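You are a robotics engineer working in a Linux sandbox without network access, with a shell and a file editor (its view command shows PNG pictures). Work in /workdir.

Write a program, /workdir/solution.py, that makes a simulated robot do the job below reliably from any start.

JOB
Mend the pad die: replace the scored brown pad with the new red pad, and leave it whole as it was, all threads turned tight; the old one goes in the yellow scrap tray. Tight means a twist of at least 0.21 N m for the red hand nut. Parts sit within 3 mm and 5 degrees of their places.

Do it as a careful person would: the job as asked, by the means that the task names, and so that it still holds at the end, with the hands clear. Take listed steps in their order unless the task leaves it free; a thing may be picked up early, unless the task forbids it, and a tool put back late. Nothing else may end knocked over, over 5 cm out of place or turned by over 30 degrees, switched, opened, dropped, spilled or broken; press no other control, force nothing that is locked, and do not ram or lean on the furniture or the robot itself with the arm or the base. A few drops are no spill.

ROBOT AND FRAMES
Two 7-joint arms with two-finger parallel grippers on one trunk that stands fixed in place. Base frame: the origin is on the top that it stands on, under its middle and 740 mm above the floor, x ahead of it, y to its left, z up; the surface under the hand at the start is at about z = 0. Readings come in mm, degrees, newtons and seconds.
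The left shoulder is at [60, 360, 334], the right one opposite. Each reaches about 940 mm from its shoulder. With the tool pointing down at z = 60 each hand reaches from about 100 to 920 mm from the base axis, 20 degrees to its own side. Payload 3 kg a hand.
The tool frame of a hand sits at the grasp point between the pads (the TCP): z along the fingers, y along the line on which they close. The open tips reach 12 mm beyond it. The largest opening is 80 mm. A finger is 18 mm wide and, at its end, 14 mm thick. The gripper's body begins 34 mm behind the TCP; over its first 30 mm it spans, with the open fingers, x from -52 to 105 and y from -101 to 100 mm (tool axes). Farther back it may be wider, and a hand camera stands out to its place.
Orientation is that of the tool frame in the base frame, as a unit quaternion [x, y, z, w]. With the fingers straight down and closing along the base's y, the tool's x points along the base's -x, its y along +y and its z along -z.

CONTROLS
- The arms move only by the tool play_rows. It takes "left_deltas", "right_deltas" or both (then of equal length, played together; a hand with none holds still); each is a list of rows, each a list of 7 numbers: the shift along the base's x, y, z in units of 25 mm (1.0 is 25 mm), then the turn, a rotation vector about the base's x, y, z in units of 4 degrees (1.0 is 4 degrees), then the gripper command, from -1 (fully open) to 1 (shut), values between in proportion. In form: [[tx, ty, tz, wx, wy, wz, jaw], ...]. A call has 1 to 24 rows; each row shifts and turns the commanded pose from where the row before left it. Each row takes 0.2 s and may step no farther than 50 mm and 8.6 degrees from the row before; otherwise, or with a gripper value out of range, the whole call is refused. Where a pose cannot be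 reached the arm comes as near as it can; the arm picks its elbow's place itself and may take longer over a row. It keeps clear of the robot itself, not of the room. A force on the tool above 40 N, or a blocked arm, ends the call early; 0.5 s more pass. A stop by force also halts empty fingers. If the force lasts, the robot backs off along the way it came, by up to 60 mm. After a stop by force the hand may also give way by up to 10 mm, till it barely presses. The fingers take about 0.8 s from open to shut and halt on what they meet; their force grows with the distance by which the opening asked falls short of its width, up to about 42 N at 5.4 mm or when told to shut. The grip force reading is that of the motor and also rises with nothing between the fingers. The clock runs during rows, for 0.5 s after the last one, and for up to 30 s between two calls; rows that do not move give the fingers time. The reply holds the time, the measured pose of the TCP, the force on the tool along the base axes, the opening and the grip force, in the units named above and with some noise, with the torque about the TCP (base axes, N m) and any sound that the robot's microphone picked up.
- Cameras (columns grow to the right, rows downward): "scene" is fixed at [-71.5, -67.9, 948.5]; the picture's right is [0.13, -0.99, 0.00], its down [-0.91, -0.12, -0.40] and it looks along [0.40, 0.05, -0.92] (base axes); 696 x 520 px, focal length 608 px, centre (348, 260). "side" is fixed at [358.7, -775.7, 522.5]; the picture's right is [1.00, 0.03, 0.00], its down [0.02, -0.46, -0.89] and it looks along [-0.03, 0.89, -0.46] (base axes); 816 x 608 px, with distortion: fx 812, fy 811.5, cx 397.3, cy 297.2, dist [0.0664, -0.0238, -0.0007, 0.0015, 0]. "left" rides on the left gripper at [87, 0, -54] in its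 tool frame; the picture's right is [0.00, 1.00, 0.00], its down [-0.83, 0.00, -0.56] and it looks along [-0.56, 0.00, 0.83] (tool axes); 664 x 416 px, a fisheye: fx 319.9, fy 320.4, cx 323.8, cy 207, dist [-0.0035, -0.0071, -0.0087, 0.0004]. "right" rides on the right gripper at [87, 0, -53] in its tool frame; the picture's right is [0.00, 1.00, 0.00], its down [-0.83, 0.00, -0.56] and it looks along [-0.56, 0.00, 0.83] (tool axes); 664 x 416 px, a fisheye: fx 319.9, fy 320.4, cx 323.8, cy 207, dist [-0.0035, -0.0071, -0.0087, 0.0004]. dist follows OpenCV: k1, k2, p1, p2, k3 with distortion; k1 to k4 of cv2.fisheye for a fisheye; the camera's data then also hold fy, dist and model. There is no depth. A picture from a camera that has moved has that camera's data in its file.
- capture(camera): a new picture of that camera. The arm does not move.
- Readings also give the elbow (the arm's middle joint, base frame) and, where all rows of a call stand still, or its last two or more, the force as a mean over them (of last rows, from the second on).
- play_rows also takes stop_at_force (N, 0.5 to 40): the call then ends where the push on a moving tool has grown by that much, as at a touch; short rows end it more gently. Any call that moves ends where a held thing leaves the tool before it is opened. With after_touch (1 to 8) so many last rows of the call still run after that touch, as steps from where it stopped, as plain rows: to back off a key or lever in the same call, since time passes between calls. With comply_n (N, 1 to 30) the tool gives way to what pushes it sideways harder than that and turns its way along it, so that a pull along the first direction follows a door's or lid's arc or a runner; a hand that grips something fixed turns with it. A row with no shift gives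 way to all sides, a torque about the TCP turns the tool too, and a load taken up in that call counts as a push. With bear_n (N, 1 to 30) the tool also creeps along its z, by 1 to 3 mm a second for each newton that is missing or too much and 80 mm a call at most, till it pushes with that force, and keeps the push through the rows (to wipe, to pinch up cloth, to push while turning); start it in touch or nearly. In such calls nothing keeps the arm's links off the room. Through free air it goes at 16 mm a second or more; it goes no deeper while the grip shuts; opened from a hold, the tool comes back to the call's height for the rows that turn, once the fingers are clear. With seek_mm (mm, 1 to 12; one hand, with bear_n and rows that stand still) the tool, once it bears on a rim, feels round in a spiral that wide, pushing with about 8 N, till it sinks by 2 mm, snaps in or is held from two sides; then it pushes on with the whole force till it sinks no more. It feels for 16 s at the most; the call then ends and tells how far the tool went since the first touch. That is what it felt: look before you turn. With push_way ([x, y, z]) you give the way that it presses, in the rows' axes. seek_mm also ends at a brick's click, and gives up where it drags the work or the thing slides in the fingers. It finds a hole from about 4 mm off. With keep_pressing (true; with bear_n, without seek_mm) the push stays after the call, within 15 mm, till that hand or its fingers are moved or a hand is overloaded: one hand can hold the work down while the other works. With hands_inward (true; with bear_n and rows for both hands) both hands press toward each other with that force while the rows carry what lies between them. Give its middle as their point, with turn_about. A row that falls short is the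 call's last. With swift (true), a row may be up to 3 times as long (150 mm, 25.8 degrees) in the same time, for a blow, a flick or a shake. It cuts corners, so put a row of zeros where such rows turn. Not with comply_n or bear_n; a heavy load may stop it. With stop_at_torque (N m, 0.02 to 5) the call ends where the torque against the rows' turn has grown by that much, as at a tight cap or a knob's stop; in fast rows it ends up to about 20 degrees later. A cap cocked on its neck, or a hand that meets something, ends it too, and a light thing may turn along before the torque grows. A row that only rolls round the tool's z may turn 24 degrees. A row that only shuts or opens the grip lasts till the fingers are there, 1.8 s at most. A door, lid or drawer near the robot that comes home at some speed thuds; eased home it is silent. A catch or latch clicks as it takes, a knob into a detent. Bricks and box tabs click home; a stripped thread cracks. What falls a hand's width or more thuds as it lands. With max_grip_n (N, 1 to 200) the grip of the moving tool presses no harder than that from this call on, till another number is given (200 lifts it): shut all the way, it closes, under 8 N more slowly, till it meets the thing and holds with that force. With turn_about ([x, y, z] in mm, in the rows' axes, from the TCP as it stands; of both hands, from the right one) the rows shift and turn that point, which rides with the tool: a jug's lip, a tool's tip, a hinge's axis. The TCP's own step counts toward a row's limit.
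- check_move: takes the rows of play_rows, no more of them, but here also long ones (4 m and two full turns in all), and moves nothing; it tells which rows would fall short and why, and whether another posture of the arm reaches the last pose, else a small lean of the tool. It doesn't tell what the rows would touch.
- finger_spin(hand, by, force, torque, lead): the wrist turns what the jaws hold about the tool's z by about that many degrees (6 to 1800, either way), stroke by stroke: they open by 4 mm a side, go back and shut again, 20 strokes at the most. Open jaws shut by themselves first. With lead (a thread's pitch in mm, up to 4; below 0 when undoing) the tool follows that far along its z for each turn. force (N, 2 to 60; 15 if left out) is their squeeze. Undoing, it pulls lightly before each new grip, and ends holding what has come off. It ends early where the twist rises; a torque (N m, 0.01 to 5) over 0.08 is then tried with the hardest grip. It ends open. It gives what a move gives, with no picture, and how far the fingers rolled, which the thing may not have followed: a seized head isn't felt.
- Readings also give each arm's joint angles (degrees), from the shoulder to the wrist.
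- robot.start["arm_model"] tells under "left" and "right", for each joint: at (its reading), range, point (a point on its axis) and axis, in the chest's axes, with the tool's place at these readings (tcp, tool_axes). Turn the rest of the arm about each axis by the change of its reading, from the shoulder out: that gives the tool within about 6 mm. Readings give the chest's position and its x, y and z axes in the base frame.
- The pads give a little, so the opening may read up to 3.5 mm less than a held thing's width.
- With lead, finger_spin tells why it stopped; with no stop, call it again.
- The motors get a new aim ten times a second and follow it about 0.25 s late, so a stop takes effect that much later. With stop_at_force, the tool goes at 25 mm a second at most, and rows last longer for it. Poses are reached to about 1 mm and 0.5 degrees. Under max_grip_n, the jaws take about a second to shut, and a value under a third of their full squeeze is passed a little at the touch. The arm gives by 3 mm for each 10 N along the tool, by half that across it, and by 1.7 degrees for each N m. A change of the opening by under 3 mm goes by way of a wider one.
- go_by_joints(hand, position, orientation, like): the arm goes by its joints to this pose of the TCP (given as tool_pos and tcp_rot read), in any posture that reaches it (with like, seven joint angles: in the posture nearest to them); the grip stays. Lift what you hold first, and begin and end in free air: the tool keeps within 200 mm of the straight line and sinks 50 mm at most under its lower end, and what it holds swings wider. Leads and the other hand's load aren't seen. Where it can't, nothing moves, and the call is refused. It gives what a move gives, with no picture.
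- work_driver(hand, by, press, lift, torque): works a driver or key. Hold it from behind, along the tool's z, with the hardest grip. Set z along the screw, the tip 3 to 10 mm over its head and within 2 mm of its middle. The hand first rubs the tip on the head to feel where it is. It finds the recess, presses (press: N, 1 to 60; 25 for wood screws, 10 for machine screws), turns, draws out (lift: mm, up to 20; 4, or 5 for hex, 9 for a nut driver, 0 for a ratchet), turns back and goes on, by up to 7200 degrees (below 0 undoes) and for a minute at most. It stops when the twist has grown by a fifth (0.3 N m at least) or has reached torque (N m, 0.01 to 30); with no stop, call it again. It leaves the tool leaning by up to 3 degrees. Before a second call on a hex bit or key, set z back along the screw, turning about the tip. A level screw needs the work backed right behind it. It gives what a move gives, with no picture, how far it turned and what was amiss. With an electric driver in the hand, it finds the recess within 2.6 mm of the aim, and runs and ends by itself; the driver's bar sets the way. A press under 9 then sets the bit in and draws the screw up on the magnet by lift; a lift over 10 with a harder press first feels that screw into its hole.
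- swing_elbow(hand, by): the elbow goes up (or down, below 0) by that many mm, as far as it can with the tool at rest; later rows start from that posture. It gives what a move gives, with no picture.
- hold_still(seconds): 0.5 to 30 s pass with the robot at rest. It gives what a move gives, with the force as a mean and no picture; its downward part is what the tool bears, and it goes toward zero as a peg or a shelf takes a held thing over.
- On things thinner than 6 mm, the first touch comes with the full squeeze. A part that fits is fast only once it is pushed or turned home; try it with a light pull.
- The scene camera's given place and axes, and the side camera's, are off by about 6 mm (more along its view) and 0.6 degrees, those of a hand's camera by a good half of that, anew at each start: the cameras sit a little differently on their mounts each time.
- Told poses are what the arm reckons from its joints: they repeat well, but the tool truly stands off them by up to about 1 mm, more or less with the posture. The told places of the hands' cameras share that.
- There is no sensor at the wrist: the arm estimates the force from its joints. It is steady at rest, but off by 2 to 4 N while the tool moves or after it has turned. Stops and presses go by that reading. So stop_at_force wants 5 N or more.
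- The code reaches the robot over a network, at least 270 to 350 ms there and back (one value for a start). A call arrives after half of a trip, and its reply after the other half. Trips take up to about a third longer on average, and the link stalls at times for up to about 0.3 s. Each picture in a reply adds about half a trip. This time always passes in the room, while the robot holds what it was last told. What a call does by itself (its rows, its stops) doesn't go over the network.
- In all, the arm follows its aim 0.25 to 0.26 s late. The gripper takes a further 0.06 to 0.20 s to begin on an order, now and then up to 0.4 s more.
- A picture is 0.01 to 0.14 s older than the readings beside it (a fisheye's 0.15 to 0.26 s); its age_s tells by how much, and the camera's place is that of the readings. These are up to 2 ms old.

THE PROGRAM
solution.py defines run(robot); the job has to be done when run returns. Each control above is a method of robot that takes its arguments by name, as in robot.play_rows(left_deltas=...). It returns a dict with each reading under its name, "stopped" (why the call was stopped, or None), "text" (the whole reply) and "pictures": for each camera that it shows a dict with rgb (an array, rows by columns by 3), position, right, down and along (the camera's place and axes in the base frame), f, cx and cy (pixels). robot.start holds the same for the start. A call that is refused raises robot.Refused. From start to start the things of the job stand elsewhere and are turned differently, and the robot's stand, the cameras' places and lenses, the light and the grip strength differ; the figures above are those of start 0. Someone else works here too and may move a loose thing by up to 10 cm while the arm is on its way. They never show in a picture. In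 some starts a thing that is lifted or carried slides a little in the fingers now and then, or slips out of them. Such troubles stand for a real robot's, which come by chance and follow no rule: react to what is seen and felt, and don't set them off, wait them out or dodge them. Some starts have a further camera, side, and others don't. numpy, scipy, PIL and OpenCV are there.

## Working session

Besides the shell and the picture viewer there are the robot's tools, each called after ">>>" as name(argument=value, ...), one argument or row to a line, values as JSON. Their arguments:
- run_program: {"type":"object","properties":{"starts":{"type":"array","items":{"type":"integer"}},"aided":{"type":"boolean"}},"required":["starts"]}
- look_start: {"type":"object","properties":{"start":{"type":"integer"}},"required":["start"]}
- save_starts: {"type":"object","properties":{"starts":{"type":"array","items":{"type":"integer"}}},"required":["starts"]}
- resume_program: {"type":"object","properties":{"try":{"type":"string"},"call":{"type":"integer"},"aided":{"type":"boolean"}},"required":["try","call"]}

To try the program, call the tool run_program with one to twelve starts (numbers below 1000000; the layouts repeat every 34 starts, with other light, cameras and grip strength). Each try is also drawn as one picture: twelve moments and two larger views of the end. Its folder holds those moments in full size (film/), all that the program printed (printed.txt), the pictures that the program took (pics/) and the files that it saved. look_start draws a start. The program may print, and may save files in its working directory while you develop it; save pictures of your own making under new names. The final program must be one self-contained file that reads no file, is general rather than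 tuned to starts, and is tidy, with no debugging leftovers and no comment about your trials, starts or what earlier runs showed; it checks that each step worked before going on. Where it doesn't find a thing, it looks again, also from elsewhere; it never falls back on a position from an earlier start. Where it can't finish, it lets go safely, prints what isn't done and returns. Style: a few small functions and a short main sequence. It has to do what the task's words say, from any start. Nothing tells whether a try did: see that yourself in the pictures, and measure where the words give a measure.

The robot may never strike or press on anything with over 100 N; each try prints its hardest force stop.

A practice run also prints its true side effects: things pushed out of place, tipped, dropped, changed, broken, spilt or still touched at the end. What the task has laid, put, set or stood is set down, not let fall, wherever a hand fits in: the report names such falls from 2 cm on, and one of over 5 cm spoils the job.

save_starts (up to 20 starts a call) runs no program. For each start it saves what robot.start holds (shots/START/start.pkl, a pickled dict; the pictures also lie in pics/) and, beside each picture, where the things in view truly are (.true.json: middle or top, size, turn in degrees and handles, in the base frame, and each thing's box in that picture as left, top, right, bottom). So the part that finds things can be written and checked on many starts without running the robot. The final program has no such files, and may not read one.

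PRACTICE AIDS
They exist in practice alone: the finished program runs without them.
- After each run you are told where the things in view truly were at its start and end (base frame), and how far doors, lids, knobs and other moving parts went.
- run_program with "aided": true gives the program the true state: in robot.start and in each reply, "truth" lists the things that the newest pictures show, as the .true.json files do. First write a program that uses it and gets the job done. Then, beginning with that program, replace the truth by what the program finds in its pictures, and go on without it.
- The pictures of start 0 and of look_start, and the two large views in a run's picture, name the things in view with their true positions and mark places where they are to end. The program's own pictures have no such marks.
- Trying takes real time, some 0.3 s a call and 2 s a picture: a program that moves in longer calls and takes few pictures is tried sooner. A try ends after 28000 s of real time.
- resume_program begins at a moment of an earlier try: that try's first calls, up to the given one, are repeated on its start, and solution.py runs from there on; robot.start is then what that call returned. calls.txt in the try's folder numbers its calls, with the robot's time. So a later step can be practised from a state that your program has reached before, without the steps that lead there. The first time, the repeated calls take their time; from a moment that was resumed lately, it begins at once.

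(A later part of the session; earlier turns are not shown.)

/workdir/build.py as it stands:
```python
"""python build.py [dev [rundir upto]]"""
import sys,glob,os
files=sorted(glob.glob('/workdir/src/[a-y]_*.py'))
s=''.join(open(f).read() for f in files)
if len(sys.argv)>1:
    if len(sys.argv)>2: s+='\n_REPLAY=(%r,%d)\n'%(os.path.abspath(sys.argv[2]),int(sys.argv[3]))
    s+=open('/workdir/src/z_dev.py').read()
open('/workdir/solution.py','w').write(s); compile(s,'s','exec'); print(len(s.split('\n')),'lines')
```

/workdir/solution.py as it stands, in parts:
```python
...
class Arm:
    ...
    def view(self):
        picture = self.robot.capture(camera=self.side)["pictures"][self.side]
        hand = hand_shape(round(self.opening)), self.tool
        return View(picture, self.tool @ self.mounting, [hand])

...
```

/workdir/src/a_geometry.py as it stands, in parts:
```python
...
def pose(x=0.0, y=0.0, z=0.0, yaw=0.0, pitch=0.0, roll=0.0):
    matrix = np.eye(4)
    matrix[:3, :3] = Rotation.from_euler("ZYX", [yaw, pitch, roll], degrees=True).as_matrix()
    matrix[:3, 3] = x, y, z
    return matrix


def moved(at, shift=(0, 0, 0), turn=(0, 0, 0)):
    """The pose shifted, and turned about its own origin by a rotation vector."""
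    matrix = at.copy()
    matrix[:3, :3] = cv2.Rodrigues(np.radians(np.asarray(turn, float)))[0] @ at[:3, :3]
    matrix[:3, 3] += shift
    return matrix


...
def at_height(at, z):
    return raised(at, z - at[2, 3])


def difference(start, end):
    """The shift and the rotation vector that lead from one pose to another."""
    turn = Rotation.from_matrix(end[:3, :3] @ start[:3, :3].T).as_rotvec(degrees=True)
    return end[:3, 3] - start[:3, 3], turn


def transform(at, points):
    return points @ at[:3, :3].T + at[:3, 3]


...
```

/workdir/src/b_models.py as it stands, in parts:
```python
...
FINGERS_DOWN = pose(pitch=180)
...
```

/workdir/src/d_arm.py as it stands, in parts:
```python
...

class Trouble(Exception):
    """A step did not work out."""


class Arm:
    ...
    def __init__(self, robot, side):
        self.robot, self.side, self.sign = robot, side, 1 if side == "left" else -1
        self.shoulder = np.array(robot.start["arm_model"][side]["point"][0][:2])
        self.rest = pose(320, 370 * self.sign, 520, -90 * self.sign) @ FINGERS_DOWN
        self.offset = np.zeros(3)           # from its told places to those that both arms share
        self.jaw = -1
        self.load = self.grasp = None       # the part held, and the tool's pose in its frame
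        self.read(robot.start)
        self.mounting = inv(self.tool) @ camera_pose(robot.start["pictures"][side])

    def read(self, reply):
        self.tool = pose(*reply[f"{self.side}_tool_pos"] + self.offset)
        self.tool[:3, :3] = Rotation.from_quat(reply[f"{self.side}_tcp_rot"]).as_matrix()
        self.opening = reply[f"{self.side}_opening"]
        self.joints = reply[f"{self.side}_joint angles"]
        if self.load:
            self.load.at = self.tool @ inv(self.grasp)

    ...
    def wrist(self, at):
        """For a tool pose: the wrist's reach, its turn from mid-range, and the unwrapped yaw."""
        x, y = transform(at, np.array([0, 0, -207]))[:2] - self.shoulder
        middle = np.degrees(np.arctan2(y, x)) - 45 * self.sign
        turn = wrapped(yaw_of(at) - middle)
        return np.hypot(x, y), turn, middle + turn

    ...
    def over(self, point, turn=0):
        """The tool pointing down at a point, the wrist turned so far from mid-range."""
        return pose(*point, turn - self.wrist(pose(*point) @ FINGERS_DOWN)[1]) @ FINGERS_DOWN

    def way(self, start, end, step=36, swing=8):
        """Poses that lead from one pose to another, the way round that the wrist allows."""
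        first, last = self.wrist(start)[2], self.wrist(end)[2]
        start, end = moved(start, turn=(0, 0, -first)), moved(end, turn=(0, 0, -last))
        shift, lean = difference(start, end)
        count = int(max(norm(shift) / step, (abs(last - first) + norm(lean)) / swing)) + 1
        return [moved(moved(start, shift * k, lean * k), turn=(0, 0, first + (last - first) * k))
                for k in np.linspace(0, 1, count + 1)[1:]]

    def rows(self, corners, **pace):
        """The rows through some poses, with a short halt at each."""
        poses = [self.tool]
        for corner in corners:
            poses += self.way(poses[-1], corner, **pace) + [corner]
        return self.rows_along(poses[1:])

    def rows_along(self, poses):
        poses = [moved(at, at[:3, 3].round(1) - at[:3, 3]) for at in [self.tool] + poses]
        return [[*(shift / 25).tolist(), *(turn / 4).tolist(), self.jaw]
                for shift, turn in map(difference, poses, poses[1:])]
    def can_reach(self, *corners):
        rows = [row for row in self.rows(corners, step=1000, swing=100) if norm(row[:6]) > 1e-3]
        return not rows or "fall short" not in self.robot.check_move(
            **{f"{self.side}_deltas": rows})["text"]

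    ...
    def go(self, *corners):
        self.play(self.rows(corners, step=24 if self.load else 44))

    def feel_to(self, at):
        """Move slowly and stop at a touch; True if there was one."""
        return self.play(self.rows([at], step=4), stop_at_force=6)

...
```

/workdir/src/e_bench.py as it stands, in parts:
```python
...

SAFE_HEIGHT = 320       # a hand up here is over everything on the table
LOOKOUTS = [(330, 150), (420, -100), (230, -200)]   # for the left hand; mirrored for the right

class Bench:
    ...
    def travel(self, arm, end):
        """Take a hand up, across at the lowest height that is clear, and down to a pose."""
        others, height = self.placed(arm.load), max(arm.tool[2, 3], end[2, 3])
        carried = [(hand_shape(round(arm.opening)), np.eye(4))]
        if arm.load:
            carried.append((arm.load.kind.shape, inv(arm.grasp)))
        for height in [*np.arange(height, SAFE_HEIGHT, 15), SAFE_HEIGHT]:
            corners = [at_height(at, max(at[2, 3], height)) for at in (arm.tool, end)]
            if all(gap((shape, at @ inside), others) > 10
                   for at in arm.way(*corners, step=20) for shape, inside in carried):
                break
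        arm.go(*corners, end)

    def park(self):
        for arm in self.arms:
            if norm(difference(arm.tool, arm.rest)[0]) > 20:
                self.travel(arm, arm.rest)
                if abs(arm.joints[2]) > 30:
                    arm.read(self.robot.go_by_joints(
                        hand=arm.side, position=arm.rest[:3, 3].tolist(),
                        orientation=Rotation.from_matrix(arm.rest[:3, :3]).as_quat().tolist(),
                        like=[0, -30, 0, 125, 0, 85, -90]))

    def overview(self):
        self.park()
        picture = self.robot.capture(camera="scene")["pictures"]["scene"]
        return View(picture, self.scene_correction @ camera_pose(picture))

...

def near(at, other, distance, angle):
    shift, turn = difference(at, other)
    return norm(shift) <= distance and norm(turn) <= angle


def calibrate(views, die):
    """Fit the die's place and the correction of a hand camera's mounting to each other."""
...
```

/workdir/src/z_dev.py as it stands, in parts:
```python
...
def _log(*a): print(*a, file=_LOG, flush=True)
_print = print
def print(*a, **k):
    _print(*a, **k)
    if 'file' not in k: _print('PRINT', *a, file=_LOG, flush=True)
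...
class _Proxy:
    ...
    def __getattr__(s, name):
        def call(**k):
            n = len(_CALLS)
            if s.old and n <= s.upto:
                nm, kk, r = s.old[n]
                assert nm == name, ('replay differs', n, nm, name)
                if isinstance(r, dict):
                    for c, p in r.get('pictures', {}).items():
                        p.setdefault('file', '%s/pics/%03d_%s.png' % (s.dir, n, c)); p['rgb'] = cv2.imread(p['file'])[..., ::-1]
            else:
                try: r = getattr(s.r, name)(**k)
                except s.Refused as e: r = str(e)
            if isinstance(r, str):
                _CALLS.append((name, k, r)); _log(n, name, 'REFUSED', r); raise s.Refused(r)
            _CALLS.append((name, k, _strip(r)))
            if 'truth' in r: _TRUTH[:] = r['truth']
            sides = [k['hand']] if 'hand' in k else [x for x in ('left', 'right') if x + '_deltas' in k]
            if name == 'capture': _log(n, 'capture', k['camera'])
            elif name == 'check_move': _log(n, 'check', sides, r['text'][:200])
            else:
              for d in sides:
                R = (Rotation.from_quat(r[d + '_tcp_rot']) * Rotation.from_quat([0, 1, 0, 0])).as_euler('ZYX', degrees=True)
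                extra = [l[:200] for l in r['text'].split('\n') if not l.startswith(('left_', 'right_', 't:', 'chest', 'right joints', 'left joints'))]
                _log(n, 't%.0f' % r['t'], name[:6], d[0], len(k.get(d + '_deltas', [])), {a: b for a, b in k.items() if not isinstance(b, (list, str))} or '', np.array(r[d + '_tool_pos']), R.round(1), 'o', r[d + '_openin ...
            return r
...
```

View /workdir/pics/a.png

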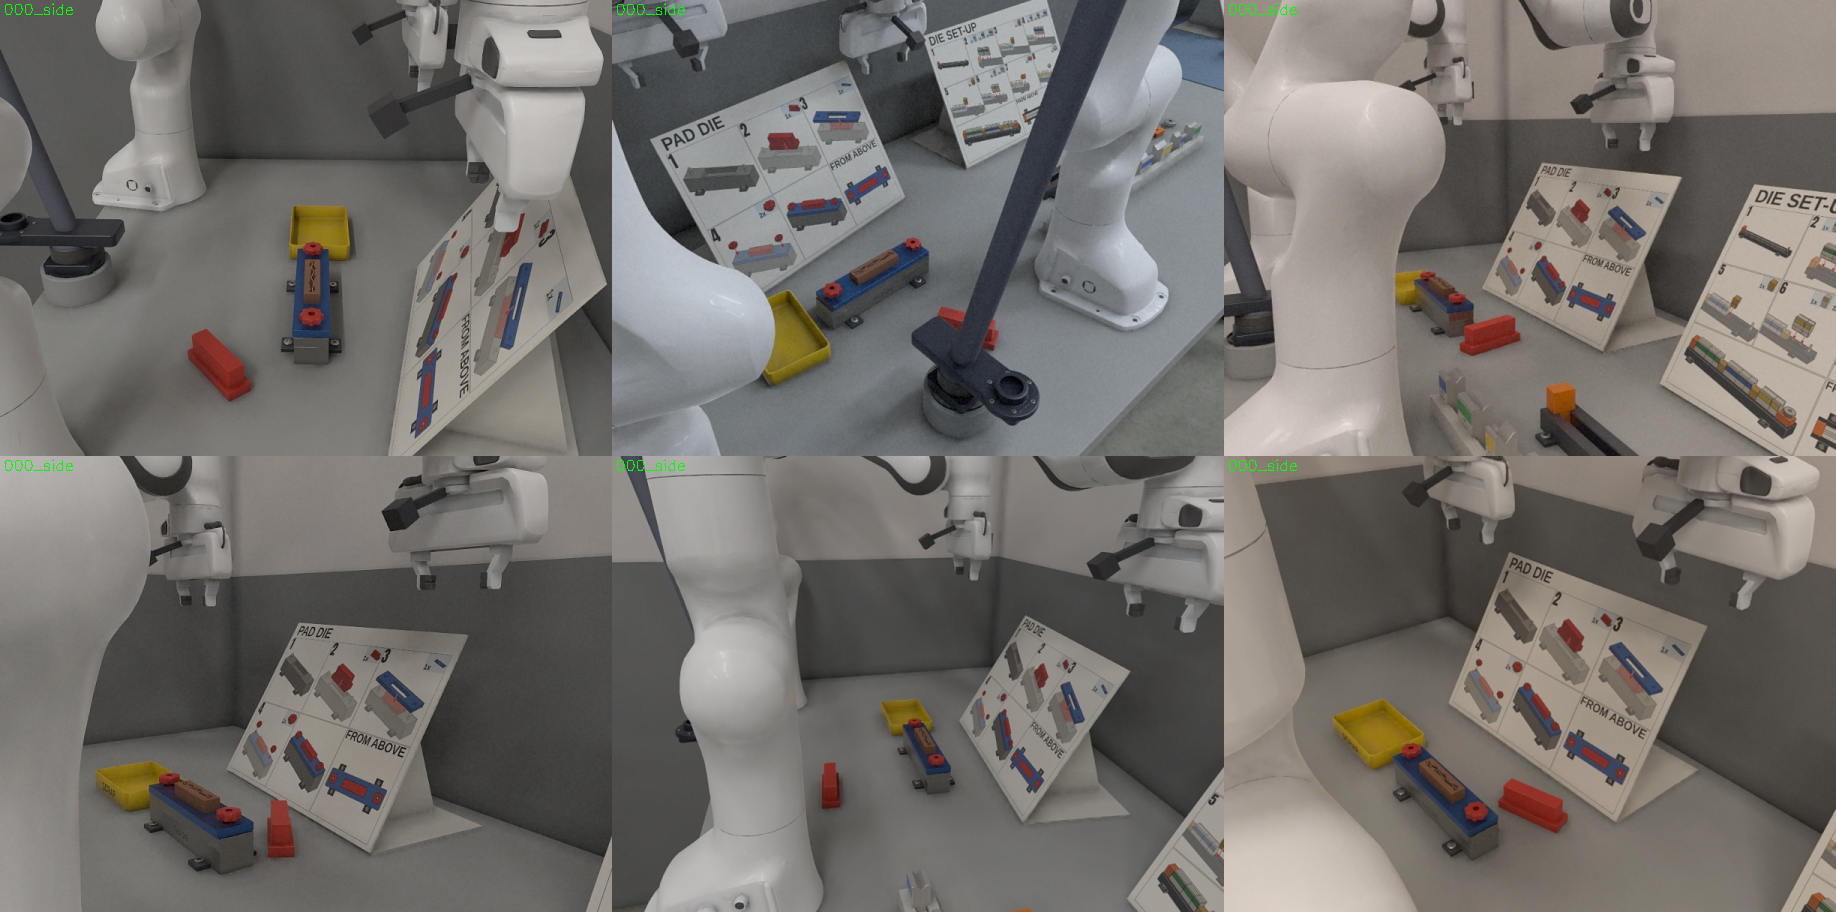

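```bash
cd /workdir && python - <<'E'
import pickle
for n,k,r in pickle.load(open('runs/013_start0/calls.pkl','rb')):
    if 'left_elbow' in r: print(n,r['left_elbow'],r['right_elbow'],bool(r['stopped']))
for i in range(34):
    s=pickle.load(open(f'shots/{i}/start.pkl','rb')); print(i,s['left_elbow'],[round(q) for q in s['left_joint angles']],[round(q) for q in s['right_joint angles']])
E
```

```text
start [99.8, 339.9, 657.0] [61.9, -353.2, 661.0] False
play_rows [-94.1, 418.9, 615.9] [61.9, -353.2, 661.0] True
play_rows [-111.0, 415.0, 606.9] [61.9, -353.2, 661.0] True
play_rows [-126.1, 415.9, 597.0] [61.9, -353.2, 661.0] True
play_rows [-133.0, 427.0, 588.9] [61.9, -353.2, 661.0] False
play_rows [-133.0, 427.0, 588.9] [-126.9, -451.0, 586.0] False
play_rows [-132.0, 429.1, 589.1] [-126.9, -451.0, 586.0] True
play_rows [-133.0, 428.9, 588.0] [-126.9, -451.0, 586.0] True
0 [99.8, 339.9, 657.0] [14, -7, 6, 134, 1, 52, 20] [4, -14, 4, 138, 1, 56, 8]
1 [145.0, 314.0, 646.2] [24, 3, 6, 113, 0, 64, 29] [1, 1, -1, 132, 0, 47, 0]
2 [75.8, 324.9, 658.1] [-5, -11, 26, 137, 6, 53, 17] [11, -15, 7, 132, 2, 63, 17]
3 [-54.0, 360.9, 639.9] [0, -35, -1, 148, 0, 67, 0] [26, 16, 4, 100, -1, 64, 31]
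4 [201.1, 319.9, 625.9] [13, 12, 5, 99, -1, 69, 18] [2, -21, 1, 136, 0, 65, 2]
5 [132.9, 324.1, 650.1] [20, 0, 6, 124, 0, 56, 26] [3, -12, 4, 135, 1, 57, 7]
6 [166.1, 319.0, 640.0] [17, 6, 6, 122, -1, 52, 23] [4, 2, 2, 114, 0, 64, 5]
7 [139.0, 349.0, 651.0] [3, -1, 5, 126, 0, 54, 8] [14, -1, 5, 116, 0, 65, 18]
8 [58.0, 359.0, 661.0] [-11, -15, 0, 138, 0, 57, -11] [31, 0, 5, 128, 0, 52, 36]
9 [113.9, 329.8, 655.0] [16, -4, 10, 129, 1, 55, 25] [6, 6, 6, 112, -1, 63, 11]
10 [126.1, 324.0, 651.9] [24, -1, 5, 123, 0, 58, 28] [0, -4, 0, 127, 0, 57, 0]
11 [76.1, 354.9, 660.1] [3, -12, 3, 130, 1, 62, 6] [21, -10, 6, 126, 1, 64, 26]
12 [58.2, 353.9, 661.0] [4, -15, 4, 139, 1, 56, 7] [10, 0, 5, 118, 0, 62, 15]
13 [77.9, 358.8, 659.9] [1, -11, 0, 130, 0, 61, 1] [16, 14, 4, 105, -1, 61, 20]
14 [79.0, 346.0, 660.1] [14, -11, 6, 130, 1, 61, 20] [5, -5, 4, 126, 0, 60, 9]
15 [104.0, 362.1, 658.1] [-8, -7, 3, 137, 0, 50, -5] [19, 3, 5, 112, 0, 66, 24]
16 [47.9, 359.1, 659.9] [-3, -17, 0, 136, 0, 61, -3] [30, -7, 5, 121, 1, 66, 35]
17 [75.9, 346.1, 659.9] [22, -11, 5, 125, 1, 66, 26] [0, -3, 0, 117, 0, 66, 0]
18 [69.9, 359.1, 660.0] [-16, -13, 2, 144, 1, 49, -14] [30, 24, 5, 96, -2, 60, 36]
19 [83.1, 341.1, 659.0] [20, -10, 7, 127, 1, 63, 26] [5, 6, 3, 120, 0, 54, 9]
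20 [122.0, 356.2, 654.9] [2, -4, 2, 125, 0, 59, 3] [10, -3, 4, 118, 0, 65, 15]
21 [42.9, 350.0, 659.9] [7, -17, 8, 140, 3, 58, 13] [20, 2, 5, 126, 0, 52, 26]
22 [130.0, 332.9, 652.0] [15, -1, 6, 114, 0, 67, 20] [5, -10, 15, 137, 3, 53, 18]
23 [140.0, 350.0, 651.1] [4, 0, 3, 130, 0, 50, 7] [14, -8, 5, 122, 1, 66, 18]
24 [62.1, 349.8, 660.0] [8, -14, 6, 133, 2, 61, 13] [21, -1, 4, 124, 0, 56, 25]
25 [118.0, 345.0, 654.8] [8, -4, 5, 125, 0, 59, 12] [14, 13, 4, 108, -1, 59, 19]
26 [132.0, 331.1, 651.0] [17, -1, 5, 119, 0, 62, 22] [4, -4, 4, 118, 0, 65, 8]
27 [143.1, 331.0, 648.9] [14, 1, 6, 116, 0, 62, 20] [0, -10, 4, 126, 1, 63, 4]
28 [199.2, 326.1, 628.1] [10, 11, 6, 101, -1, 67, 17] [8, -14, 5, 132, 2, 62, 12]
29 [105.0, 364.0, 657.1] [-2, -7, -2, 134, 0, 52, -3] [19, 10, 5, 103, -1, 67, 25]
30 [75.9, 327.9, 659.1] [3, -10, 22, 133, 5, 57, 22] [28, -26, -12, 145, -6, 60, 20]
31 [119.9, 359.9, 654.9] [-1, -4, 0, 126, 0, 58, 0] [19, 17, 4, 102, -2, 61, 24]
32 [137.2, 352.9, 651.1] [2, -1, 3, 118, 0, 62, 5] [-6, -12, 26, 139, 7, 52, 15]
33 [105.0, 345.2, 657.3] [10, -6, 5, 123, 1, 64, 15] [13, 1, 5, 112, 0, 67, 18]
```

```bash
cd /workdir && cat > ed.py <<'E'
def sub(f,a,b,n=1):
    import glob
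    p=glob.glob('/workdir/src/%s_*.py'%f)[0]; s=open(p).read()
    assert s.count(a)>=1 and (n==0 or s.count(a)==n),(f,a,s.count(a))
    open(p,'w').write(s.replace(a,b))
E
python - <<'E'
from ed import sub
sub('d','pose(320, 370 * self.sign, 520, -90 * self.sign) @ FINGERS_DOWN','pose(*self.shoulder + (450, 0), 500) @ FINGERS_DOWN')
s=open('src/d_arm.py').read()
a=s[s.index('    def way('):s.index('    def rows(')]
sub('d',a,'''    def way(self, start, end, step=36, swing=8):
        """Poses that lead from one pose to another, the way round that the wrist allows.

        They arc round the shoulder: a short cut would fold the arm and swing its elbow back.
        """
        first, last = self.wrist(start)[2], self.wrist(end)[2]
        here, there = (complex(*at[:2, 3] - self.shoulder) for at in (start, end))
        start, end = moved(start, turn=(0, 0, -first)), moved(end, turn=(0, 0, -last))
        shift, lean = difference(start, end)
        length = np.hypot(max(abs(here), abs(there)) * abs(np.log(there / here)), shift[2])
        count = int(max(length / step, (abs(last - first) + norm(lean)) / swing)) + 1
        poses = []
        for k in np.linspace(0, 1, count + 1)[1:]:
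            arc = here * (there / here) ** k - here
            at = moved(start, (arc.real, arc.imag, shift[2] * k), lean * k)
            poses.append(moved(at, turn=(0, 0, first + (last - first) * k)))
        return poses

''')
sub('d','step=1000, swing=100','step=120, swing=60')
sub('e','LOOKOUTS = [(330, 150)','LOOKOUTS = [(450, 130)')
sub('e','max(arm.tool[2, 3], end[2, 3])','min(arm.tool[2, 3], end[2, 3])')
sub('e','like=[0, -30, 0, 125, 0, 85, -90]','like=[0, -15, 0, 110, 0, 85, 0]')
E
python build.py dev
```

```text
1108 lines
```

>>> run_program(
  starts=[0],
  aided=true,
)

```text
start 0: the program ran to its end; ended at 73 s after 29 calls; force stops 0; side effects: none; picture: runs/014_start0/film.png
truly, at the start (base frame, mm): new red pad middle [239.0, -186.0, 20.0], turned -50.0 degrees; keeper plate middle [355.0, -60.0, 47.0], turned -90.0 degrees; red hand nut middle [355.0, 26.0, 59.0], turned -90.0 degrees; red hand nut middle [355.0, -146.0, 59.0], turned -90.0 degrees; scored brown pad middle [355.0, -60.0, 48.0], turned -90.0 degrees; yellow scrap tray top [365.0, 165.0, 4.0], turned -90.0 degrees; pad die leaflet middle [572.0, -153.0, 133.0], turned -103.0 degrees; yellow scrap tray middle [365.0, 165.0, 15.0], turned -90.0 degrees; blue banded die middle [250.0, -430.0, 32.0], turned -90.0 degrees; green banded die middle [250.0, -506.0, 32.0], turned -90.0 degrees
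truly, at the end (base frame, mm): new red pad middle [239.0, -186.0, 20.0], turned -50.0 degrees; keeper plate middle [355.0, -60.0, 47.0], turned -90.0 degrees; red hand nut middle [355.0, 26.0, 59.0], turned -90.0 degrees; red hand nut middle [355.0, -146.0, 59.0], turned -90.0 degrees; scored brown pad middle [355.0, -60.0, 48.0], turned -90.0 degrees; yellow scrap tray top [365.0, 165.0, 4.0], turned -90.0 degrees; yellow scrap tray middle [365.0, 165.0, 15.0], turned -90.0 degrees
Trouble: the left arm stopped short: stopped in row 16 (left hand): the arm was blocked; the commanded pose is now the measured one.
Trouble: the left arm stopped short: stopped in row 4 (left hand): the arm was blocked (forearm on something outside); the commanded pose is now the measured one.
Trouble: the left arm stopped short: stopped in row 5 (left hand): the arm was blocked (forearm on something outside); the commanded pose is now the measured one.
Trouble: the left arm stopped short: stopped in row 4 (left hand): the arm was blocked (forearm on something outside); the commanded pose is now the measured one.
Trouble: the left arm stopped short: stopped in row 11 (left hand): the arm was blocked (forearm on something outside); the commanded pose is now the measured one.
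Trouble: the left arm stopped short: stopped in row 4 (left hand): the arm was blocked (forearm on something outside); the commanded pose is now the measured one.
Trouble: the left arm stopped short: stopped in row 4 (left hand): the arm was blocked (forearm on something outside); the commanded pose is now the measured one.
Trouble: the left arm stopped short: stopped in row 4 (left hand): the arm was blocked (forearm on something outside); the commanded pose is now the measured one.
Trouble: the left arm stopped short: stopped in row 4 (left hand): the arm was blocked (forearm on something outside); the commanded pose is now the measured one.
Trouble: the left arm stopped short: stopped in row 4 (left hand): the arm was blocked (forearm on something outside); the commanded pose is now the measured one.
Not done: find the die; take off the right nut; take off the left nut; take off the keeper plate; lay the brown pad in the tray; put in the red pad; put on the keeper plate; screw the right nut tight; screw the left nut tight
```

```bash
cd /workdir && cut -c1-230 runs/014_start0/log.txt | head -24; python - <<'E'
import pickle
for n,k,r in pickle.load(open('runs/014_start0/calls.pkl','rb')):
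    if 'left_elbow' in r: print(n,r['left_elbow'],bool(r['stopped']))
E
```

```text
===== find_die []
1 t3 play_r l 12  [509.7 360.2 500. ] [0. 0. 0.] o 80.0 F [-2  1  0] q [  6 -20  -5 115  -2  85   2] 
2 t6 play_r r 10  [ 509.5 -360.   499.9] [0. 0. 0.] o 80.0 F [1 1 1] q [  1 -20  -1 115   0  85   0] 
3 capture scene
      search_leaflet 0.35 [ 487.1 -122.2    0. ] y-13.0 t0.0 (0.5s)
4 t13 play_r l 24  [399.9 -14.4 178.8] [-175.4   -0.1   -0. ] o 80.0 F [ 4  5 -4] q [  38    6   10  136   -2   38 -126] 
5 t15 play_r l 6  [359.5 -57.5 134.9] [160.7  -0.1   0.2] o 80.0 F [ 4  7 -4] q [  40   14   14  135   -6   32 -141] 
6 capture left
7 t20 play_r l 18  [360.1 -55.9 134.9] [-99.3  -0.   -0.2] o 80.0 F [ 2  4 -2] q [ 54  13   0 135   0  32 -45] 
8 capture left
9 t25 play_r l 18  [359.5 -57.3 135.4] [ 1.   0.1 -0.1] o 80.0 F [-1  0  0] q [ 69  13 -14 135   6  32  51] 
10 capture left
      calibrate corr [-1.  -0.2 -6.6] [-0.3 -0.   0.2] die [355.  -60.1   0. ] y-90.5 t0.0 nuts [-0.2 -0.4] (0.5s)
11 t30 play_r l 19  [514.1 296.  446.3] [ 0.1  0.  -0.2] o 80.0 F [-1  0  0] q [ 47 -23 -33 121 -12  78  18] ['the left forearm leant on something, up to 20 N', 'stops so far: 1', 'stopped in row 16 (left hand): the arm was blocke
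PRINT Trouble: the left arm stopped short: stopped in row 16 (left hand): the arm was blocked; the commanded pose is now the measured one.
12 t32 play_r l 7  [514.1 299.9 449.9] [-0.1  0.   0.1] o 80.0 F [0 0 1] q [ 44 -22 -31 121 -11  79  17] ['the left forearm leant on something, up to 34 N', 'hardest press of base, trunk or arm so far: 33 N', 'stops so far: 2', 's
PRINT Trouble: the left arm stopped short: stopped in row 4 (left hand): the arm was blocked (forearm on something outside); the commanded pose is now the measured one.
13 t34 play_r l 7  [513.5 321.8 467.5] [-0.1  0.   0.2] o 80.0 F [-1  0  1] q [ 43 -23 -31 119 -12  81  15] ['the left forearm leant on something, up to 26 N', 'hardest press of base, trunk or arm so far: 33 N', 'stops so far: 3',
PRINT Trouble: the left arm stopped short: stopped in row 5 (left hand): the arm was blocked (forearm on something outside); the commanded pose is now the measured one.
14 t36 play_r l 7  [513.5 326.7 471.2] [-0.3  0.1  0.3] o 80.0 F [-1  0  1] q [ 38 -22 -28 118 -11  82  13] ['the left forearm leant on something, up to 37 N', 'hardest press of base, trunk or arm so far: 36 N', 'stops so far: 4',
PRINT Trouble: the left arm stopped short: stopped in row 4 (left hand): the arm was blocked (forearm on something outside); the commanded pose is now the measured one.
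15 t38 play_r l 7  [510.1 359.7 500.4] [0.1 0.  0. ] o 80.0 F [ 0 -1  0] q [ 36 -23 -29 114 -11  86  10] ['hardest press of base, trunk or arm so far: 36 N', 'stops so far: 4']
16 capture scene
      search_leaflet 0.36 [ 486.1 -126.9    0. ] y-13.0 t0.0 (0.5s)
start [99.8, 339.9, 657.0] False
play_rows [31.9, 369.9, 658.9] False
play_rows [31.9, 369.9, 658.9] False
play_rows [144.0, 276.9, 639.2] False
play_rows [164.1, 247.8, 622.9] False
play_rows [149.0, 237.0, 622.9] False
play_rows [133.0, 227.2, 623.0] False
play_rows [53.0, 431.9, 651.9] True
play_rows [50.9, 427.0, 654.1] True
play_rows [46.1, 431.0, 653.2] True
play_rows [44.1, 422.1, 654.1] True
play_rows [38.0, 426.9, 653.0] False
play_rows [127.9, 263.0, 639.0] False
play_rows [127.0, 222.1, 622.0] False
play_rows [106.9, 206.9, 618.9] False
play_rows [73.0, 185.1, 609.0] False
play_rows [136.1, 435.9, 642.1] True
play_rows [126.1, 437.1, 644.9] True
play_rows [117.1, 434.9, 646.9] True
play_rows [107.9, 433.9, 648.0] True
play_rows [99.0, 433.0, 650.0] True
play_rows [94.9, 439.9, 649.0] True
```

```bash
cd /workdir && python - <<'E'
from ed import sub
sub('d','''        self.rest = pose(*self.shoulder + (450, 0), 500) @ FINGERS_DOWN
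''','''        self.rest = pose(*self.shoulder + (450, 0), 500) @ FINGERS_DOWN
        self.gate = self.over((330, -110 * self.sign, SAFE_HEIGHT + 20))
''')
sub('d','''    def feel_to(''','''    def swing_to(self, at):
        """Go by the joints between poses high over the table, ending with the elbow straight up."""
        x, y = at[:2, 3] - self.shoulder
        like = [-self.sign * np.degrees(np.arctan2(y, x)), -8, 0, 115, 0, 75,
                self.sign * self.wrist(at)[1] - 45]
        self.read(self.robot.go_by_joints(
            hand=self.side, position=at[:3, 3].tolist(), like=list(map(float, like)),
            orientation=Rotation.from_matrix(at[:3, :3]).as_quat().tolist()))
        if not near(self.tool, at, 10, 5):
            raise Trouble(f"the {self.side} arm stopped short")

    def feel_to(''')
sub('d','''class Trouble''','''SAFE_HEIGHT = 310       # a hand up here is over everything on the table


class Trouble''')
sub('e','''SAFE_HEIGHT = 320       # a hand up here is over everything on the table
''','')
s=open('src/e_bench.py').read()
sub('e',s[s.index('    def park('):s.index('    def overview(')],'''    def park(self):
        for arm in self.arms:
            if not near(arm.tool, arm.rest, 10, 5):
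                if self.die is None:
                    arm.go(at_height(arm.tool, max(arm.tool[2, 3], arm.gate[2, 3])))
                else:
                    self.travel(arm, arm.gate)
                arm.swing_to(arm.rest)

''')
sub('e','''        others, height = self''','''        if near(arm.tool, arm.rest, 10, 5):
            arm.swing_to(arm.gate)
        others, height = self''')
near='''def near(at, other, distance, angle):
    shift, turn = difference(at, other)
    return norm(shift) <= distance and norm(turn) <= angle


'''
sub('e',near,''); sub('a','def transform(',near+'def transform(')
sub('z',"'q', np.array","'e', np.array(r[d + '_elbow'][:2]).round().astype(int), 'q', np.array")
sub('z',"            if 'truth' in r:","            if 'leant' in r.get('text', '') and name != 'check_move': _log(r['text']); raise RuntimeError(r['stopped'])\n            if 'truth' in r:")
E
python build.py dev
```

```text
1124 lines
```

>>> run_program(
  starts=[0],
  aided=true,
)

```text
start 0: the program ran to its end; ended at 1107 s after 413 calls; force stops 0; side effects: none; picture: runs/015_start0/film.png
truly, at the start (base frame, mm): new red pad middle [239.0, -186.0, 20.0], turned -50.0 degrees; keeper plate middle [355.0, -60.0, 47.0], turned -90.0 degrees; red hand nut middle [355.0, 26.0, 59.0], turned -90.0 degrees; red hand nut middle [355.0, -146.0, 59.0], turned -90.0 degrees; scored brown pad middle [355.0, -60.0, 48.0], turned -90.0 degrees; yellow scrap tray top [365.0, 165.0, 4.0], turned -90.0 degrees; pad die leaflet middle [572.0, -153.0, 133.0], turned -103.0 degrees; yellow scrap tray middle [365.0, 165.0, 15.0], turned -90.0 degrees; blue banded die middle [250.0, -430.0, 32.0], turned -90.0 degrees; green banded die middle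 [250.0, -506.0, 32.0], turned -90.0 degrees
truly, at the end (base frame, mm): new red pad middle [320.0, -298.0, 20.0], turned -179.0 degrees; keeper plate middle [140.0, -98.0, 5.0], turned -89.0 degrees; red hand nut middle [209.0, 103.0, 7.0], turned -14.0 degrees; red hand nut middle [210.0, -63.0, 7.0], turned 17.0 degrees; scored brown pad middle [361.0, 167.0, 24.0], turned -88.0 degrees; yellow scrap tray top [365.0, 165.0, 4.0], turned -90.0 degrees
Trouble: the red pad does not go down into its place.
Trouble: the red pad does not go down into its place.
Trouble: the red pad does not go down into its place.
Trouble: the red pad does not go down into its place.
Trouble: the red pad does not go down into its place.
Not done: put in the red pad; put on the keeper plate; screw the right nut tight; screw the left nut tight
```

```bash
cd /workdir; grep -v "scrap tray\|search_leaf\| check \[\|capture" runs/015_start0/log.txt | cut -c1-175 | awk 'NR<=36' ; echo ...; grep "=====\|check_hold\|choose" runs/015_start0/log.txt | head -26 | cut -c1-170; grep -A32 "===== install" runs/015_start0/log.txt | grep -v "check \[\|capture"| cut -c1-260
```

```text
===== find_die []
1 t1 play_r l 3  [516.4 188.9 330. ] [0. 0. 0.] o 80.0 F [-2  1 -1] e [ 82 345] q [ 14 -10   6 130   1  60  20] 
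2 t3 go_by_ l 0  [509.8 360.  500.2] [ 0.  -0.1 -0.1] o 80.0 F [-2  0  1] e [ 31 361] q [  0 -20   0 115   0  85   0] 
3 t4 play_r r 2  [ 509.  -288.9  330.1] [ 0.  -0.1  0. ] o 80.0 F [1 1 1] e [  53 -354] q [  4 -16   4 136   1  60   8] 
4 t6 go_by_ r 0  [ 510.  -360.2  500. ] [-0.  -0.1  0.1] o 80.0 F [2 1 0] e [  32 -362] q [  1 -20  -1 115   0  85   0] 
6 t10 go_by_ l 0  [ 329.5 -110.7  329.7] [-105.1    0.1   -0.1] o 80.0 F [ 4  5 -2] e [ 99 291] q [ 53  -1   7 120   0  61 -45] 
7 t14 play_r l 17  [360.  -56.1 135.1] [160.7  -0.2   0. ] o 80.0 F [ 4  4 -3] e [151 239] q [  51   13    3  135   -1   32 -144] 
9 t19 play_r l 18  [360.1 -56.3 134.9] [-99.4  -0.2   0. ] o 80.0 F [ 2  5 -4] e [138 230] q [ 65  13 -10 135   4  32 -48] 
11 t24 play_r l 18  [359.6 -57.3 135. ] [1.  0.5 0.1] o 80.0 F [-1  2 -1] e [122 218] q [ 79  14 -24 134  11  33  47] 
      calibrate corr [-4.2  0.  -6.6] [-0.3  1.2 -1.8] die [355.2 -60.1   0. ] y-88.1 t0.0 nuts [ 0.2 -0.2] (0.5s)
13 t30 play_r l 19  [ 329.7 -110.2  330.5] [-105.3   -0.2    0.3] o 80.0 F [ 2  5 -3] e [ 99 294] q [ 74  -1 -14 120   0  61 -45] 
14 t33 go_by_ l 0  [509.9 360.4 500.2] [-0.2 -0.1  0. ] o 80.0 F [-2 -1  0] e [ 32 361] q [  0 -20   0 115   0  85   0] 
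15 t36 go_by_ r 0  [329.9 110.  330. ] [105.1   0.3  -0. ] o 80.0 F [ 2  1 -4] e [  99 -292] q [ 53  -1   7 120   0  61 -45] 
16 t40 play_r r 16  [355.5 -60.7 134.8] [-169.6   -0.3   -0. ] o 80.0 F [ 2  2 -4] e [ 121 -298] q [  47    1   -1  152    0   27 -145] 
18 t44 play_r r 18  [355.5 -59.6 134.8] [90.6  0.2  0.3] o 80.0 F [ 0  1 -3] e [ 122 -297] q [ 46   1  -1 152   0  27 -46] 
20 t49 play_r r 18  [354.8 -59.5 135.5] [-9.8 -0.3 -0.3] o 80.0 F [0 1 0] e [ 121 -298] q [ 46   1   0 152  -1  27  56] 
      calibrate corr [0.5 3.  3.4] [-0.1  0.2  0.5] die [355.4 -59.8   0. ] y-90.5 t0.0 nuts [ 0.1 -0. ] (0.4s)
      succeeds True (2.7s)
===== set_aside ['right nut']
22 t56 play_r r 20  [330.1 109.5 330.2] [105.3   0.2   0.1] o 80.0 F [ 2 -1 -6] e [  99 -292] q [ 53  -1   7 120   0  61 -45] 
23 t58 go_by_ r 0  [ 509.6 -360.6  500.5] [0.  0.1 0. ] o 80.0 F [1 2 0] e [  32 -361] q [  0 -20   0 115   0  85   0] 
      seen_at red pad [ 243.7 -190.1   20. ] y131.9 t0.0 ov 0.95 ERR [ 4.7 -4.1  0. ] y1.9 truetilt 0 (0.3s)
      choose right nut left grasp [0.  0.  7.5] y-0.0 t0.0 goal [210.  -60.1   7. ] y-88.1 t0.0 (0.3s)
28 t64 go_by_ l 0  [ 329.6 -110.3  329.9] [-105.     0.1   -0.1] o 80.0 F [ 5  6 -3] e [ 99 291] q [ 54  -1   6 120   0  61 -45] 
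29 t67 play_r l 10  [ 358.3 -145.6  126.6] [-88.4  -0.    0.2] o 49.0 F [ 1  5 -3] e [163 187] q [ 59  24   0 120   0  37 -28] 
      seen_at right nut [ 355.  -146.1   59. ] y-87.5 t0.0 ov 0.86 ERR [-0.  -0.1  0. ] y2.5 truetilt 0 (0.1s)
31 t72 play_r l 17 {'stop_at_force': 6} [ 354.5 -146.5   66.8] [-87.4  -0.    0.2] o 49.0 F [ 1 -1 -1] e [175 158] q [ 61  31  -1 119   0  30 -28] 
      seen_at right nut [ 354.7 -146.1   59. ] y-88.0 t0.0 ov 0.75 ERR [-0.3 -0.1  0. ] y2.0 truetilt 0 (0.5s)
33 t75 play_r l 6  [ 355.5 -146.3   66.5] [164.5  -0.1   0.1] o 40.0 F [ 2  0 -1] e [227 189] q [  39   33   20  118  -20   32 -122] 
34 t76 play_r l 2  [ 357.2 -146.    66.4] [166.    0.3  -0. ] o 40.0 F [ 2  0 -1] e [225 188] q [  39   33   20  118  -20   32 -121] 
35 t79 play_r l 9  [ 352.9 -145.6   67.2] [-13.8   0.4  -0.2] o 28.3 F [-14   4   6] e [141 140] q [ 75  32 -14 119  15  32  36] 
36 t82 play_r l 9  [ 358.3 -146.5   67.2] [164.7   0.3  -0.5] o 40.3 F [ 3  0 -3] e [228 190] q [  38   33   20  118  -22   33 -121] 
37 t83 play_r l 2  [ 357.1 -145.3   67.4] [165.7  -0.1   0.2] o 40.3 F [ 3  0 -2] e [229 191] q [  38   33   21  118  -21   32 -121] 
38 t86 play_r l 9  [ 353.3 -145.5   67.8] [-13.9   0.    0.2] o 28.3 F [-11   2   3] e [139 139] q [ 76  32 -15 119  15  32  36] 
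39 t90 play_r l 9  [ 357.4 -145.4   67.9] [164.3  -0.3   0.2] o 40.3 F [ 3  0 -1] e [230 192] q [  38   33   21  118  -21   33 -122] 
40 t91 play_r l 2  [ 357.9 -146.6   67.6] [166.3   0.    0.1] o 40.3 F [ 3  1 -1] e [228 190] q [  38   33   21  118  -21   32 -120] 
...
===== find_die []
===== set_aside ['right nut']
      choose right nut left grasp [0.  0.  7.5] y-0.0 t0.0 goal [210.  -60.1   7. ] y-88.1 t0.0 (0.3s)
      check_hold right nut in tool [ 1.9  0.  -7.3] y0.0 t4.3 ov 0.90 ERR [-0.2 -0.2 -0.2] y-14.9 truetilt 0 (0.0s)
      choose right nut left grasp [-2.5 -0.   7.2] y-0.0 t4.3 goal [210.  -60.1   7. ] y-88.1 t0.0 (0.0s)
      check_hold right nut in tool [ 1.   0.  -6.3] y0.0 t12.8 ov 0.89 ERR [-0.4  1.7  0.3] y-15.0 truetilt 4 (0.0s)
===== set_aside ['left nut']
      choose left nut right grasp [0.  0.  7.5] y180.0 t0.0 goal [210.   99.9   7. ] y-88.1 t0.0 (0.2s)
      check_hold left nut in tool [-1.  -0.  -7.4] y-180.0 t3.6 ov 0.92 ERR [1.2 0.1 0.1] y14.5 truetilt 3 (0.0s)
      choose left nut right grasp [-0.5 -0.   7.4] y180.0 t3.6 goal [210.   99.9   7. ] y-88.1 t0.0 (0.0s)
      check_hold left nut in tool [-2.1 -0.  -6.8] y-180.0 t3.8 ov 0.93 ERR [ 0.  -2.5  0.9] y15.4 truetilt 0 (0.0s)
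===== set_aside ['keeper plate']
      choose keeper plate left grasp [0. 0. 9.] y-0.0 t0.0 goal [ 140.  -100.1    5. ] y-88.1 t0.0 (0.1s)
      check_hold keeper plate in tool [ 1.7  0.  -9.9] y-0.0 t1.9 ov 0.93 ERR [-0.3 -2.5 -1. ] y0.9 truetilt 0 (0.0s)
      choose keeper plate left grasp [-1.4  0.   9.9] y0.0 t1.9 goal [ 140.  -100.1    5. ] y-88.1 t0.0 (0.0s)
      check_hold keeper plate in tool [ 1.5  0.  -9.3] y-0.0 t2.3 ov 0.92 ERR [-0.4 -2.2 -0.9] y0.5 truetilt 2 (0.0s)
===== scrap ['brown pad']
      choose brown pad right grasp [ 0.  0. 13.] y180.0 t0.0 goal [361.  165.4  24. ] y-88.4 t0.0 (0.0s)
      check_hold brown pad in tool [ -1.6  -0.  -11.5] y-180.0 t0.4 ov 0.97 ERR [ 0.3 -0.9  0.8] y-0.7 truetilt 0 (0.0s)
      choose brown pad right grasp [-1.6 -0.  11.5] y180.0 t0.4 goal [361.  165.4  24. ] y-88.4 t0.0 (0.0s)
      check_hold brown pad in tool [ -1.2  -0.  -11.9] y-180.0 t0.4 ov 0.98 ERR [ 0.  -0.6  1. ] y-0.5 truetilt 1 (0.0s)
===== install ['red pad', '']
      choose red pad left grasp [ 0.  0. 13.] y180.0 t0.0 goal [355.2 -60.1  48. ] y91.9 t0.0 (0.0s)
      choose red pad left grasp [ 0.  0. 13.] y180.0 t0.0 goal [355.2 -60.1  48. ] y91.9 t0.0 (0.0s)
      check_hold red pad in tool [ -0.1  -0.  -13.1] y-180.0 t7.2 ov 0.96 ERR [-0.7  0.4 -0.4] y0.3 truetilt 0 (0.0s)
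      choose red pad left grasp [-1.8 -0.  13. ] y180.0 t7.2 goal [355.2 -60.1  48. ] y91.9 t0.0 (0.0s)
===== install ['red pad', '']
183 t388 play_r r 11  [330.3 110.3 329.8] [105.2  -0.2   0.1] o 33.8 F [ 1 -1 -3] e [  98 -292] q [ 48  -1  12 120   0  61 -45] 
184 t392 go_by_ r 0  [ 509.8 -359.8  499.8] [0.2 0.1 0.1] o 33.8 F [-1 -1  2] e [  32 -360] q [  0 -20   0 115   0  85   0] 
      search_leaflet 0.38 [ 484.  -125.9    0. ] y-11.0 t0.0 (0.4s)
      seen_at scrap tray [361.  165.6  15. ] y91.8 t0.0 ov 0.86 (0.1s)
      seen_at red pad [ 243.8 -190.1   20. ] y132.0 t0.0 ov 0.95 ERR [ 4.8 -4.1  0. ] y2.0 truetilt 0 (0.0s)
      seen_at left nut [203.9  97.5   8. ] y-101.5 t0.3 ov 0.92 ERR [-5.1 -5.5  1. ] y2.5 truetilt 0 (0.1s)
      seen_at right nut [210.1 -68.1   8.8] y-70.9 t0.1 ov 0.90 ERR [ 0.1 -5.1  1.8] y2.1 truetilt 0 (0.1s)
      seen_at brown pad [353.3 165.8  25.3] y-85.8 t0.3 ov 0.94 ERR [-7.7 -1.2  1.3] y2.2 truetilt 0 (0.0s)
      seen_at keeper plate [ 141.8 -105.2    4.6] y-86.9 t0.1 ov 0.96 ERR [ 1.8 -7.2 -0.4] y2.1 truetilt 0 (0.1s)
      choose red pad left grasp [ 0.  0. 13.] y180.0 t0.0 goal [355.2 -60.1  48. ] y91.9 t0.0 (0.0s)
188 t396 go_by_ l 0  [ 329.9 -110.1  329.5] [-105.4    0.1    0.1] o 59.8 F [ 0 -1  0] e [ 99 292] q [ 52  -1   8 120   0  61 -45] 
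189 t400 play_r l 13  [ 244.1 -190.    93.6] [-47.6  -0.4   0. ] o 41.8 F [-3 -3  2] e [144 161] q [ 65  27   7 121  -6  32  28] 
      seen_at red pad [ 239.  -186.3   20. ] y131.7 t0.0 ov 0.97 ERR [ 0.  -0.3  0. ] y1.7 truetilt 0 (0.0s)
      choose red pad left grasp [ 0.  0. 13.] y180.0 t0.0 goal [355.2 -60.1  48. ] y91.9 t0.0 (0.0s)
193 t403 play_r l 6  [ 239.  -186.3   92.8] [-48.2   0.3  -0.1] o 41.8 F [-2 -4  1] e [143 163] q [ 64  26   7 122  -6  32  27] 
      seen_at red pad [ 239.2 -186.5   20. ] y131.7 t0.0 ov 0.97 ERR [ 0.2 -0.5  0. ] y1.7 truetilt 0 (0.0s)
195 t408 play_r l 16 {'stop_at_force': 6} [ 239.1 -186.5   32.8] [-48.6   0.3  -0.1] o 41.8 F [-1  0  2] e [156 133] q [ 65  34   6 120  -7  26  28] 
      seen_at red pad [ 238.9 -186.1   20. ] y131.6 t0.0 ov 0.98 ERR [-0.1 -0.1  0. ] y1.6 truetilt 0 (0.0s)
197 t410 play_r l 2  [ 238.6 -186.7   32.8] [-48.7   0.1   0.2] o 21.7 F [-2 -1  2] e [154 133] q [ 66  34   6 120  -8  26  29] 
198 t412 play_r l 10 {'stop_at_force': 20} [ 238.4 -186.7   72.7] [-48.7   0.2   0.1] o 21.7 F [ 0  2 -3] e [147 153] q [ 65  29   7 121  -7  30  28] 
      check_hold red pad in tool [ -0.1  -0.  -13.1] y-180.0 t7.2 ov 0.96 ERR [-0.7  0.4 -0.4] y0.3 truetilt 0 (0.0s)
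      choose red pad left grasp [-1.8 -0.  13. ] y180.0 t7.2 goal [355.2 -60.1  48. ] y91.9 t0.0 (0.0s)
```

```bash
cd /workdir && python - <<'E'
from ed import sub
sub('e','''        for turn in (-100, 0, 100):
            bench.travel(arm, arm.over(bench.die[:3, 3] + (0, 0, 135), turn * arm.sign))
''','''        for x, y, z, turn in CALIBRATION_VIEWS:
            bench.travel(arm, arm.over(bench.die[:3, 3] + (x, y * arm.sign, z), turn * arm.sign))
''')
sub('e',"[values / 5])","[values / doubt])")
sub('e',"    cameras, values = [view.at for view in views], np.zeros(11)\n","    cameras, values = [view.at for view in views], np.zeros(11)\n    doubt = np.array([5, 5, 5, 0.5, 0.5, 0.5, 10, 10, 5, 20, 20])\n")
sub('e',"LOOKOUTS = [(450, 130), (420, -100), (230, -200)]   # for the left hand; mirrored for the right\n",'''# Places for the left hand, mirrored for the right: on the table, and from the die with a wrist turn.
LOOKOUTS = [(450, 130), (420, -100), (230, -200)]
CALIBRATION_VIEWS = [(-10, -30, 135, -100), (0, -70, 125, 0), (0, 50, 135, 0), (0, 0, 125, 100)]
''')
sub('z',"_run = run\n",'''_succeeds = succeeds; _STEPS = [0]
def succeeds(*a):
    _STEPS[0] += 1
    if _STEPS[0] > globals().get('_MAXSTEPS', 99): raise RuntimeError('enough')
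    return _succeeds(*a)
_run = run
''')
sub('z',"    except Exception: print(_tb.format_exc())","    except RuntimeError as e: print('DEV STOP', e)\n    except Exception: print(_tb.format_exc())")
sub('z',"    if 'file' not in k: _print('PRINT', *a, file=_LOG, flush=True)\n","""    if 'file' not in k:
        _print('PRINT', *a, file=_LOG, flush=True)
        if str(a[0]).startswith('Trouble'):
            _TROUBLES.append(a)
            if len(_TROUBLES) > globals().get('_MAXTROUBLE', 99): raise RuntimeError('troubles')
_TROUBLES = []
""")
E
cat > build.py <<'E'
"""python build.py [dev [NAME=expr ...]]   NAME: MAXSTEPS MAXTROUBLE REPLAY=(dir,upto)"""
import sys,glob,os
files=sorted(glob.glob('/workdir/src/[a-y]_*.py'))
s=''.join(open(f).read() for f in files)
if len(sys.argv)>1:
    s+='\n'+''.join('_%s\n'%a for a in sys.argv[2:] if '=' in a)
    s+=''.join(open(a).read() for a in sys.argv[2:] if '=' not in a)
    s+=open('/workdir/src/z_dev.py').read()
open('/workdir/solution.py','w').write(s); compile(s,'s','exec'); print(len(s.split('\n')),'lines')
E
python build.py dev MAXSTEPS=1 MAXTROUBLE=0
```

```text
1141 lines
```

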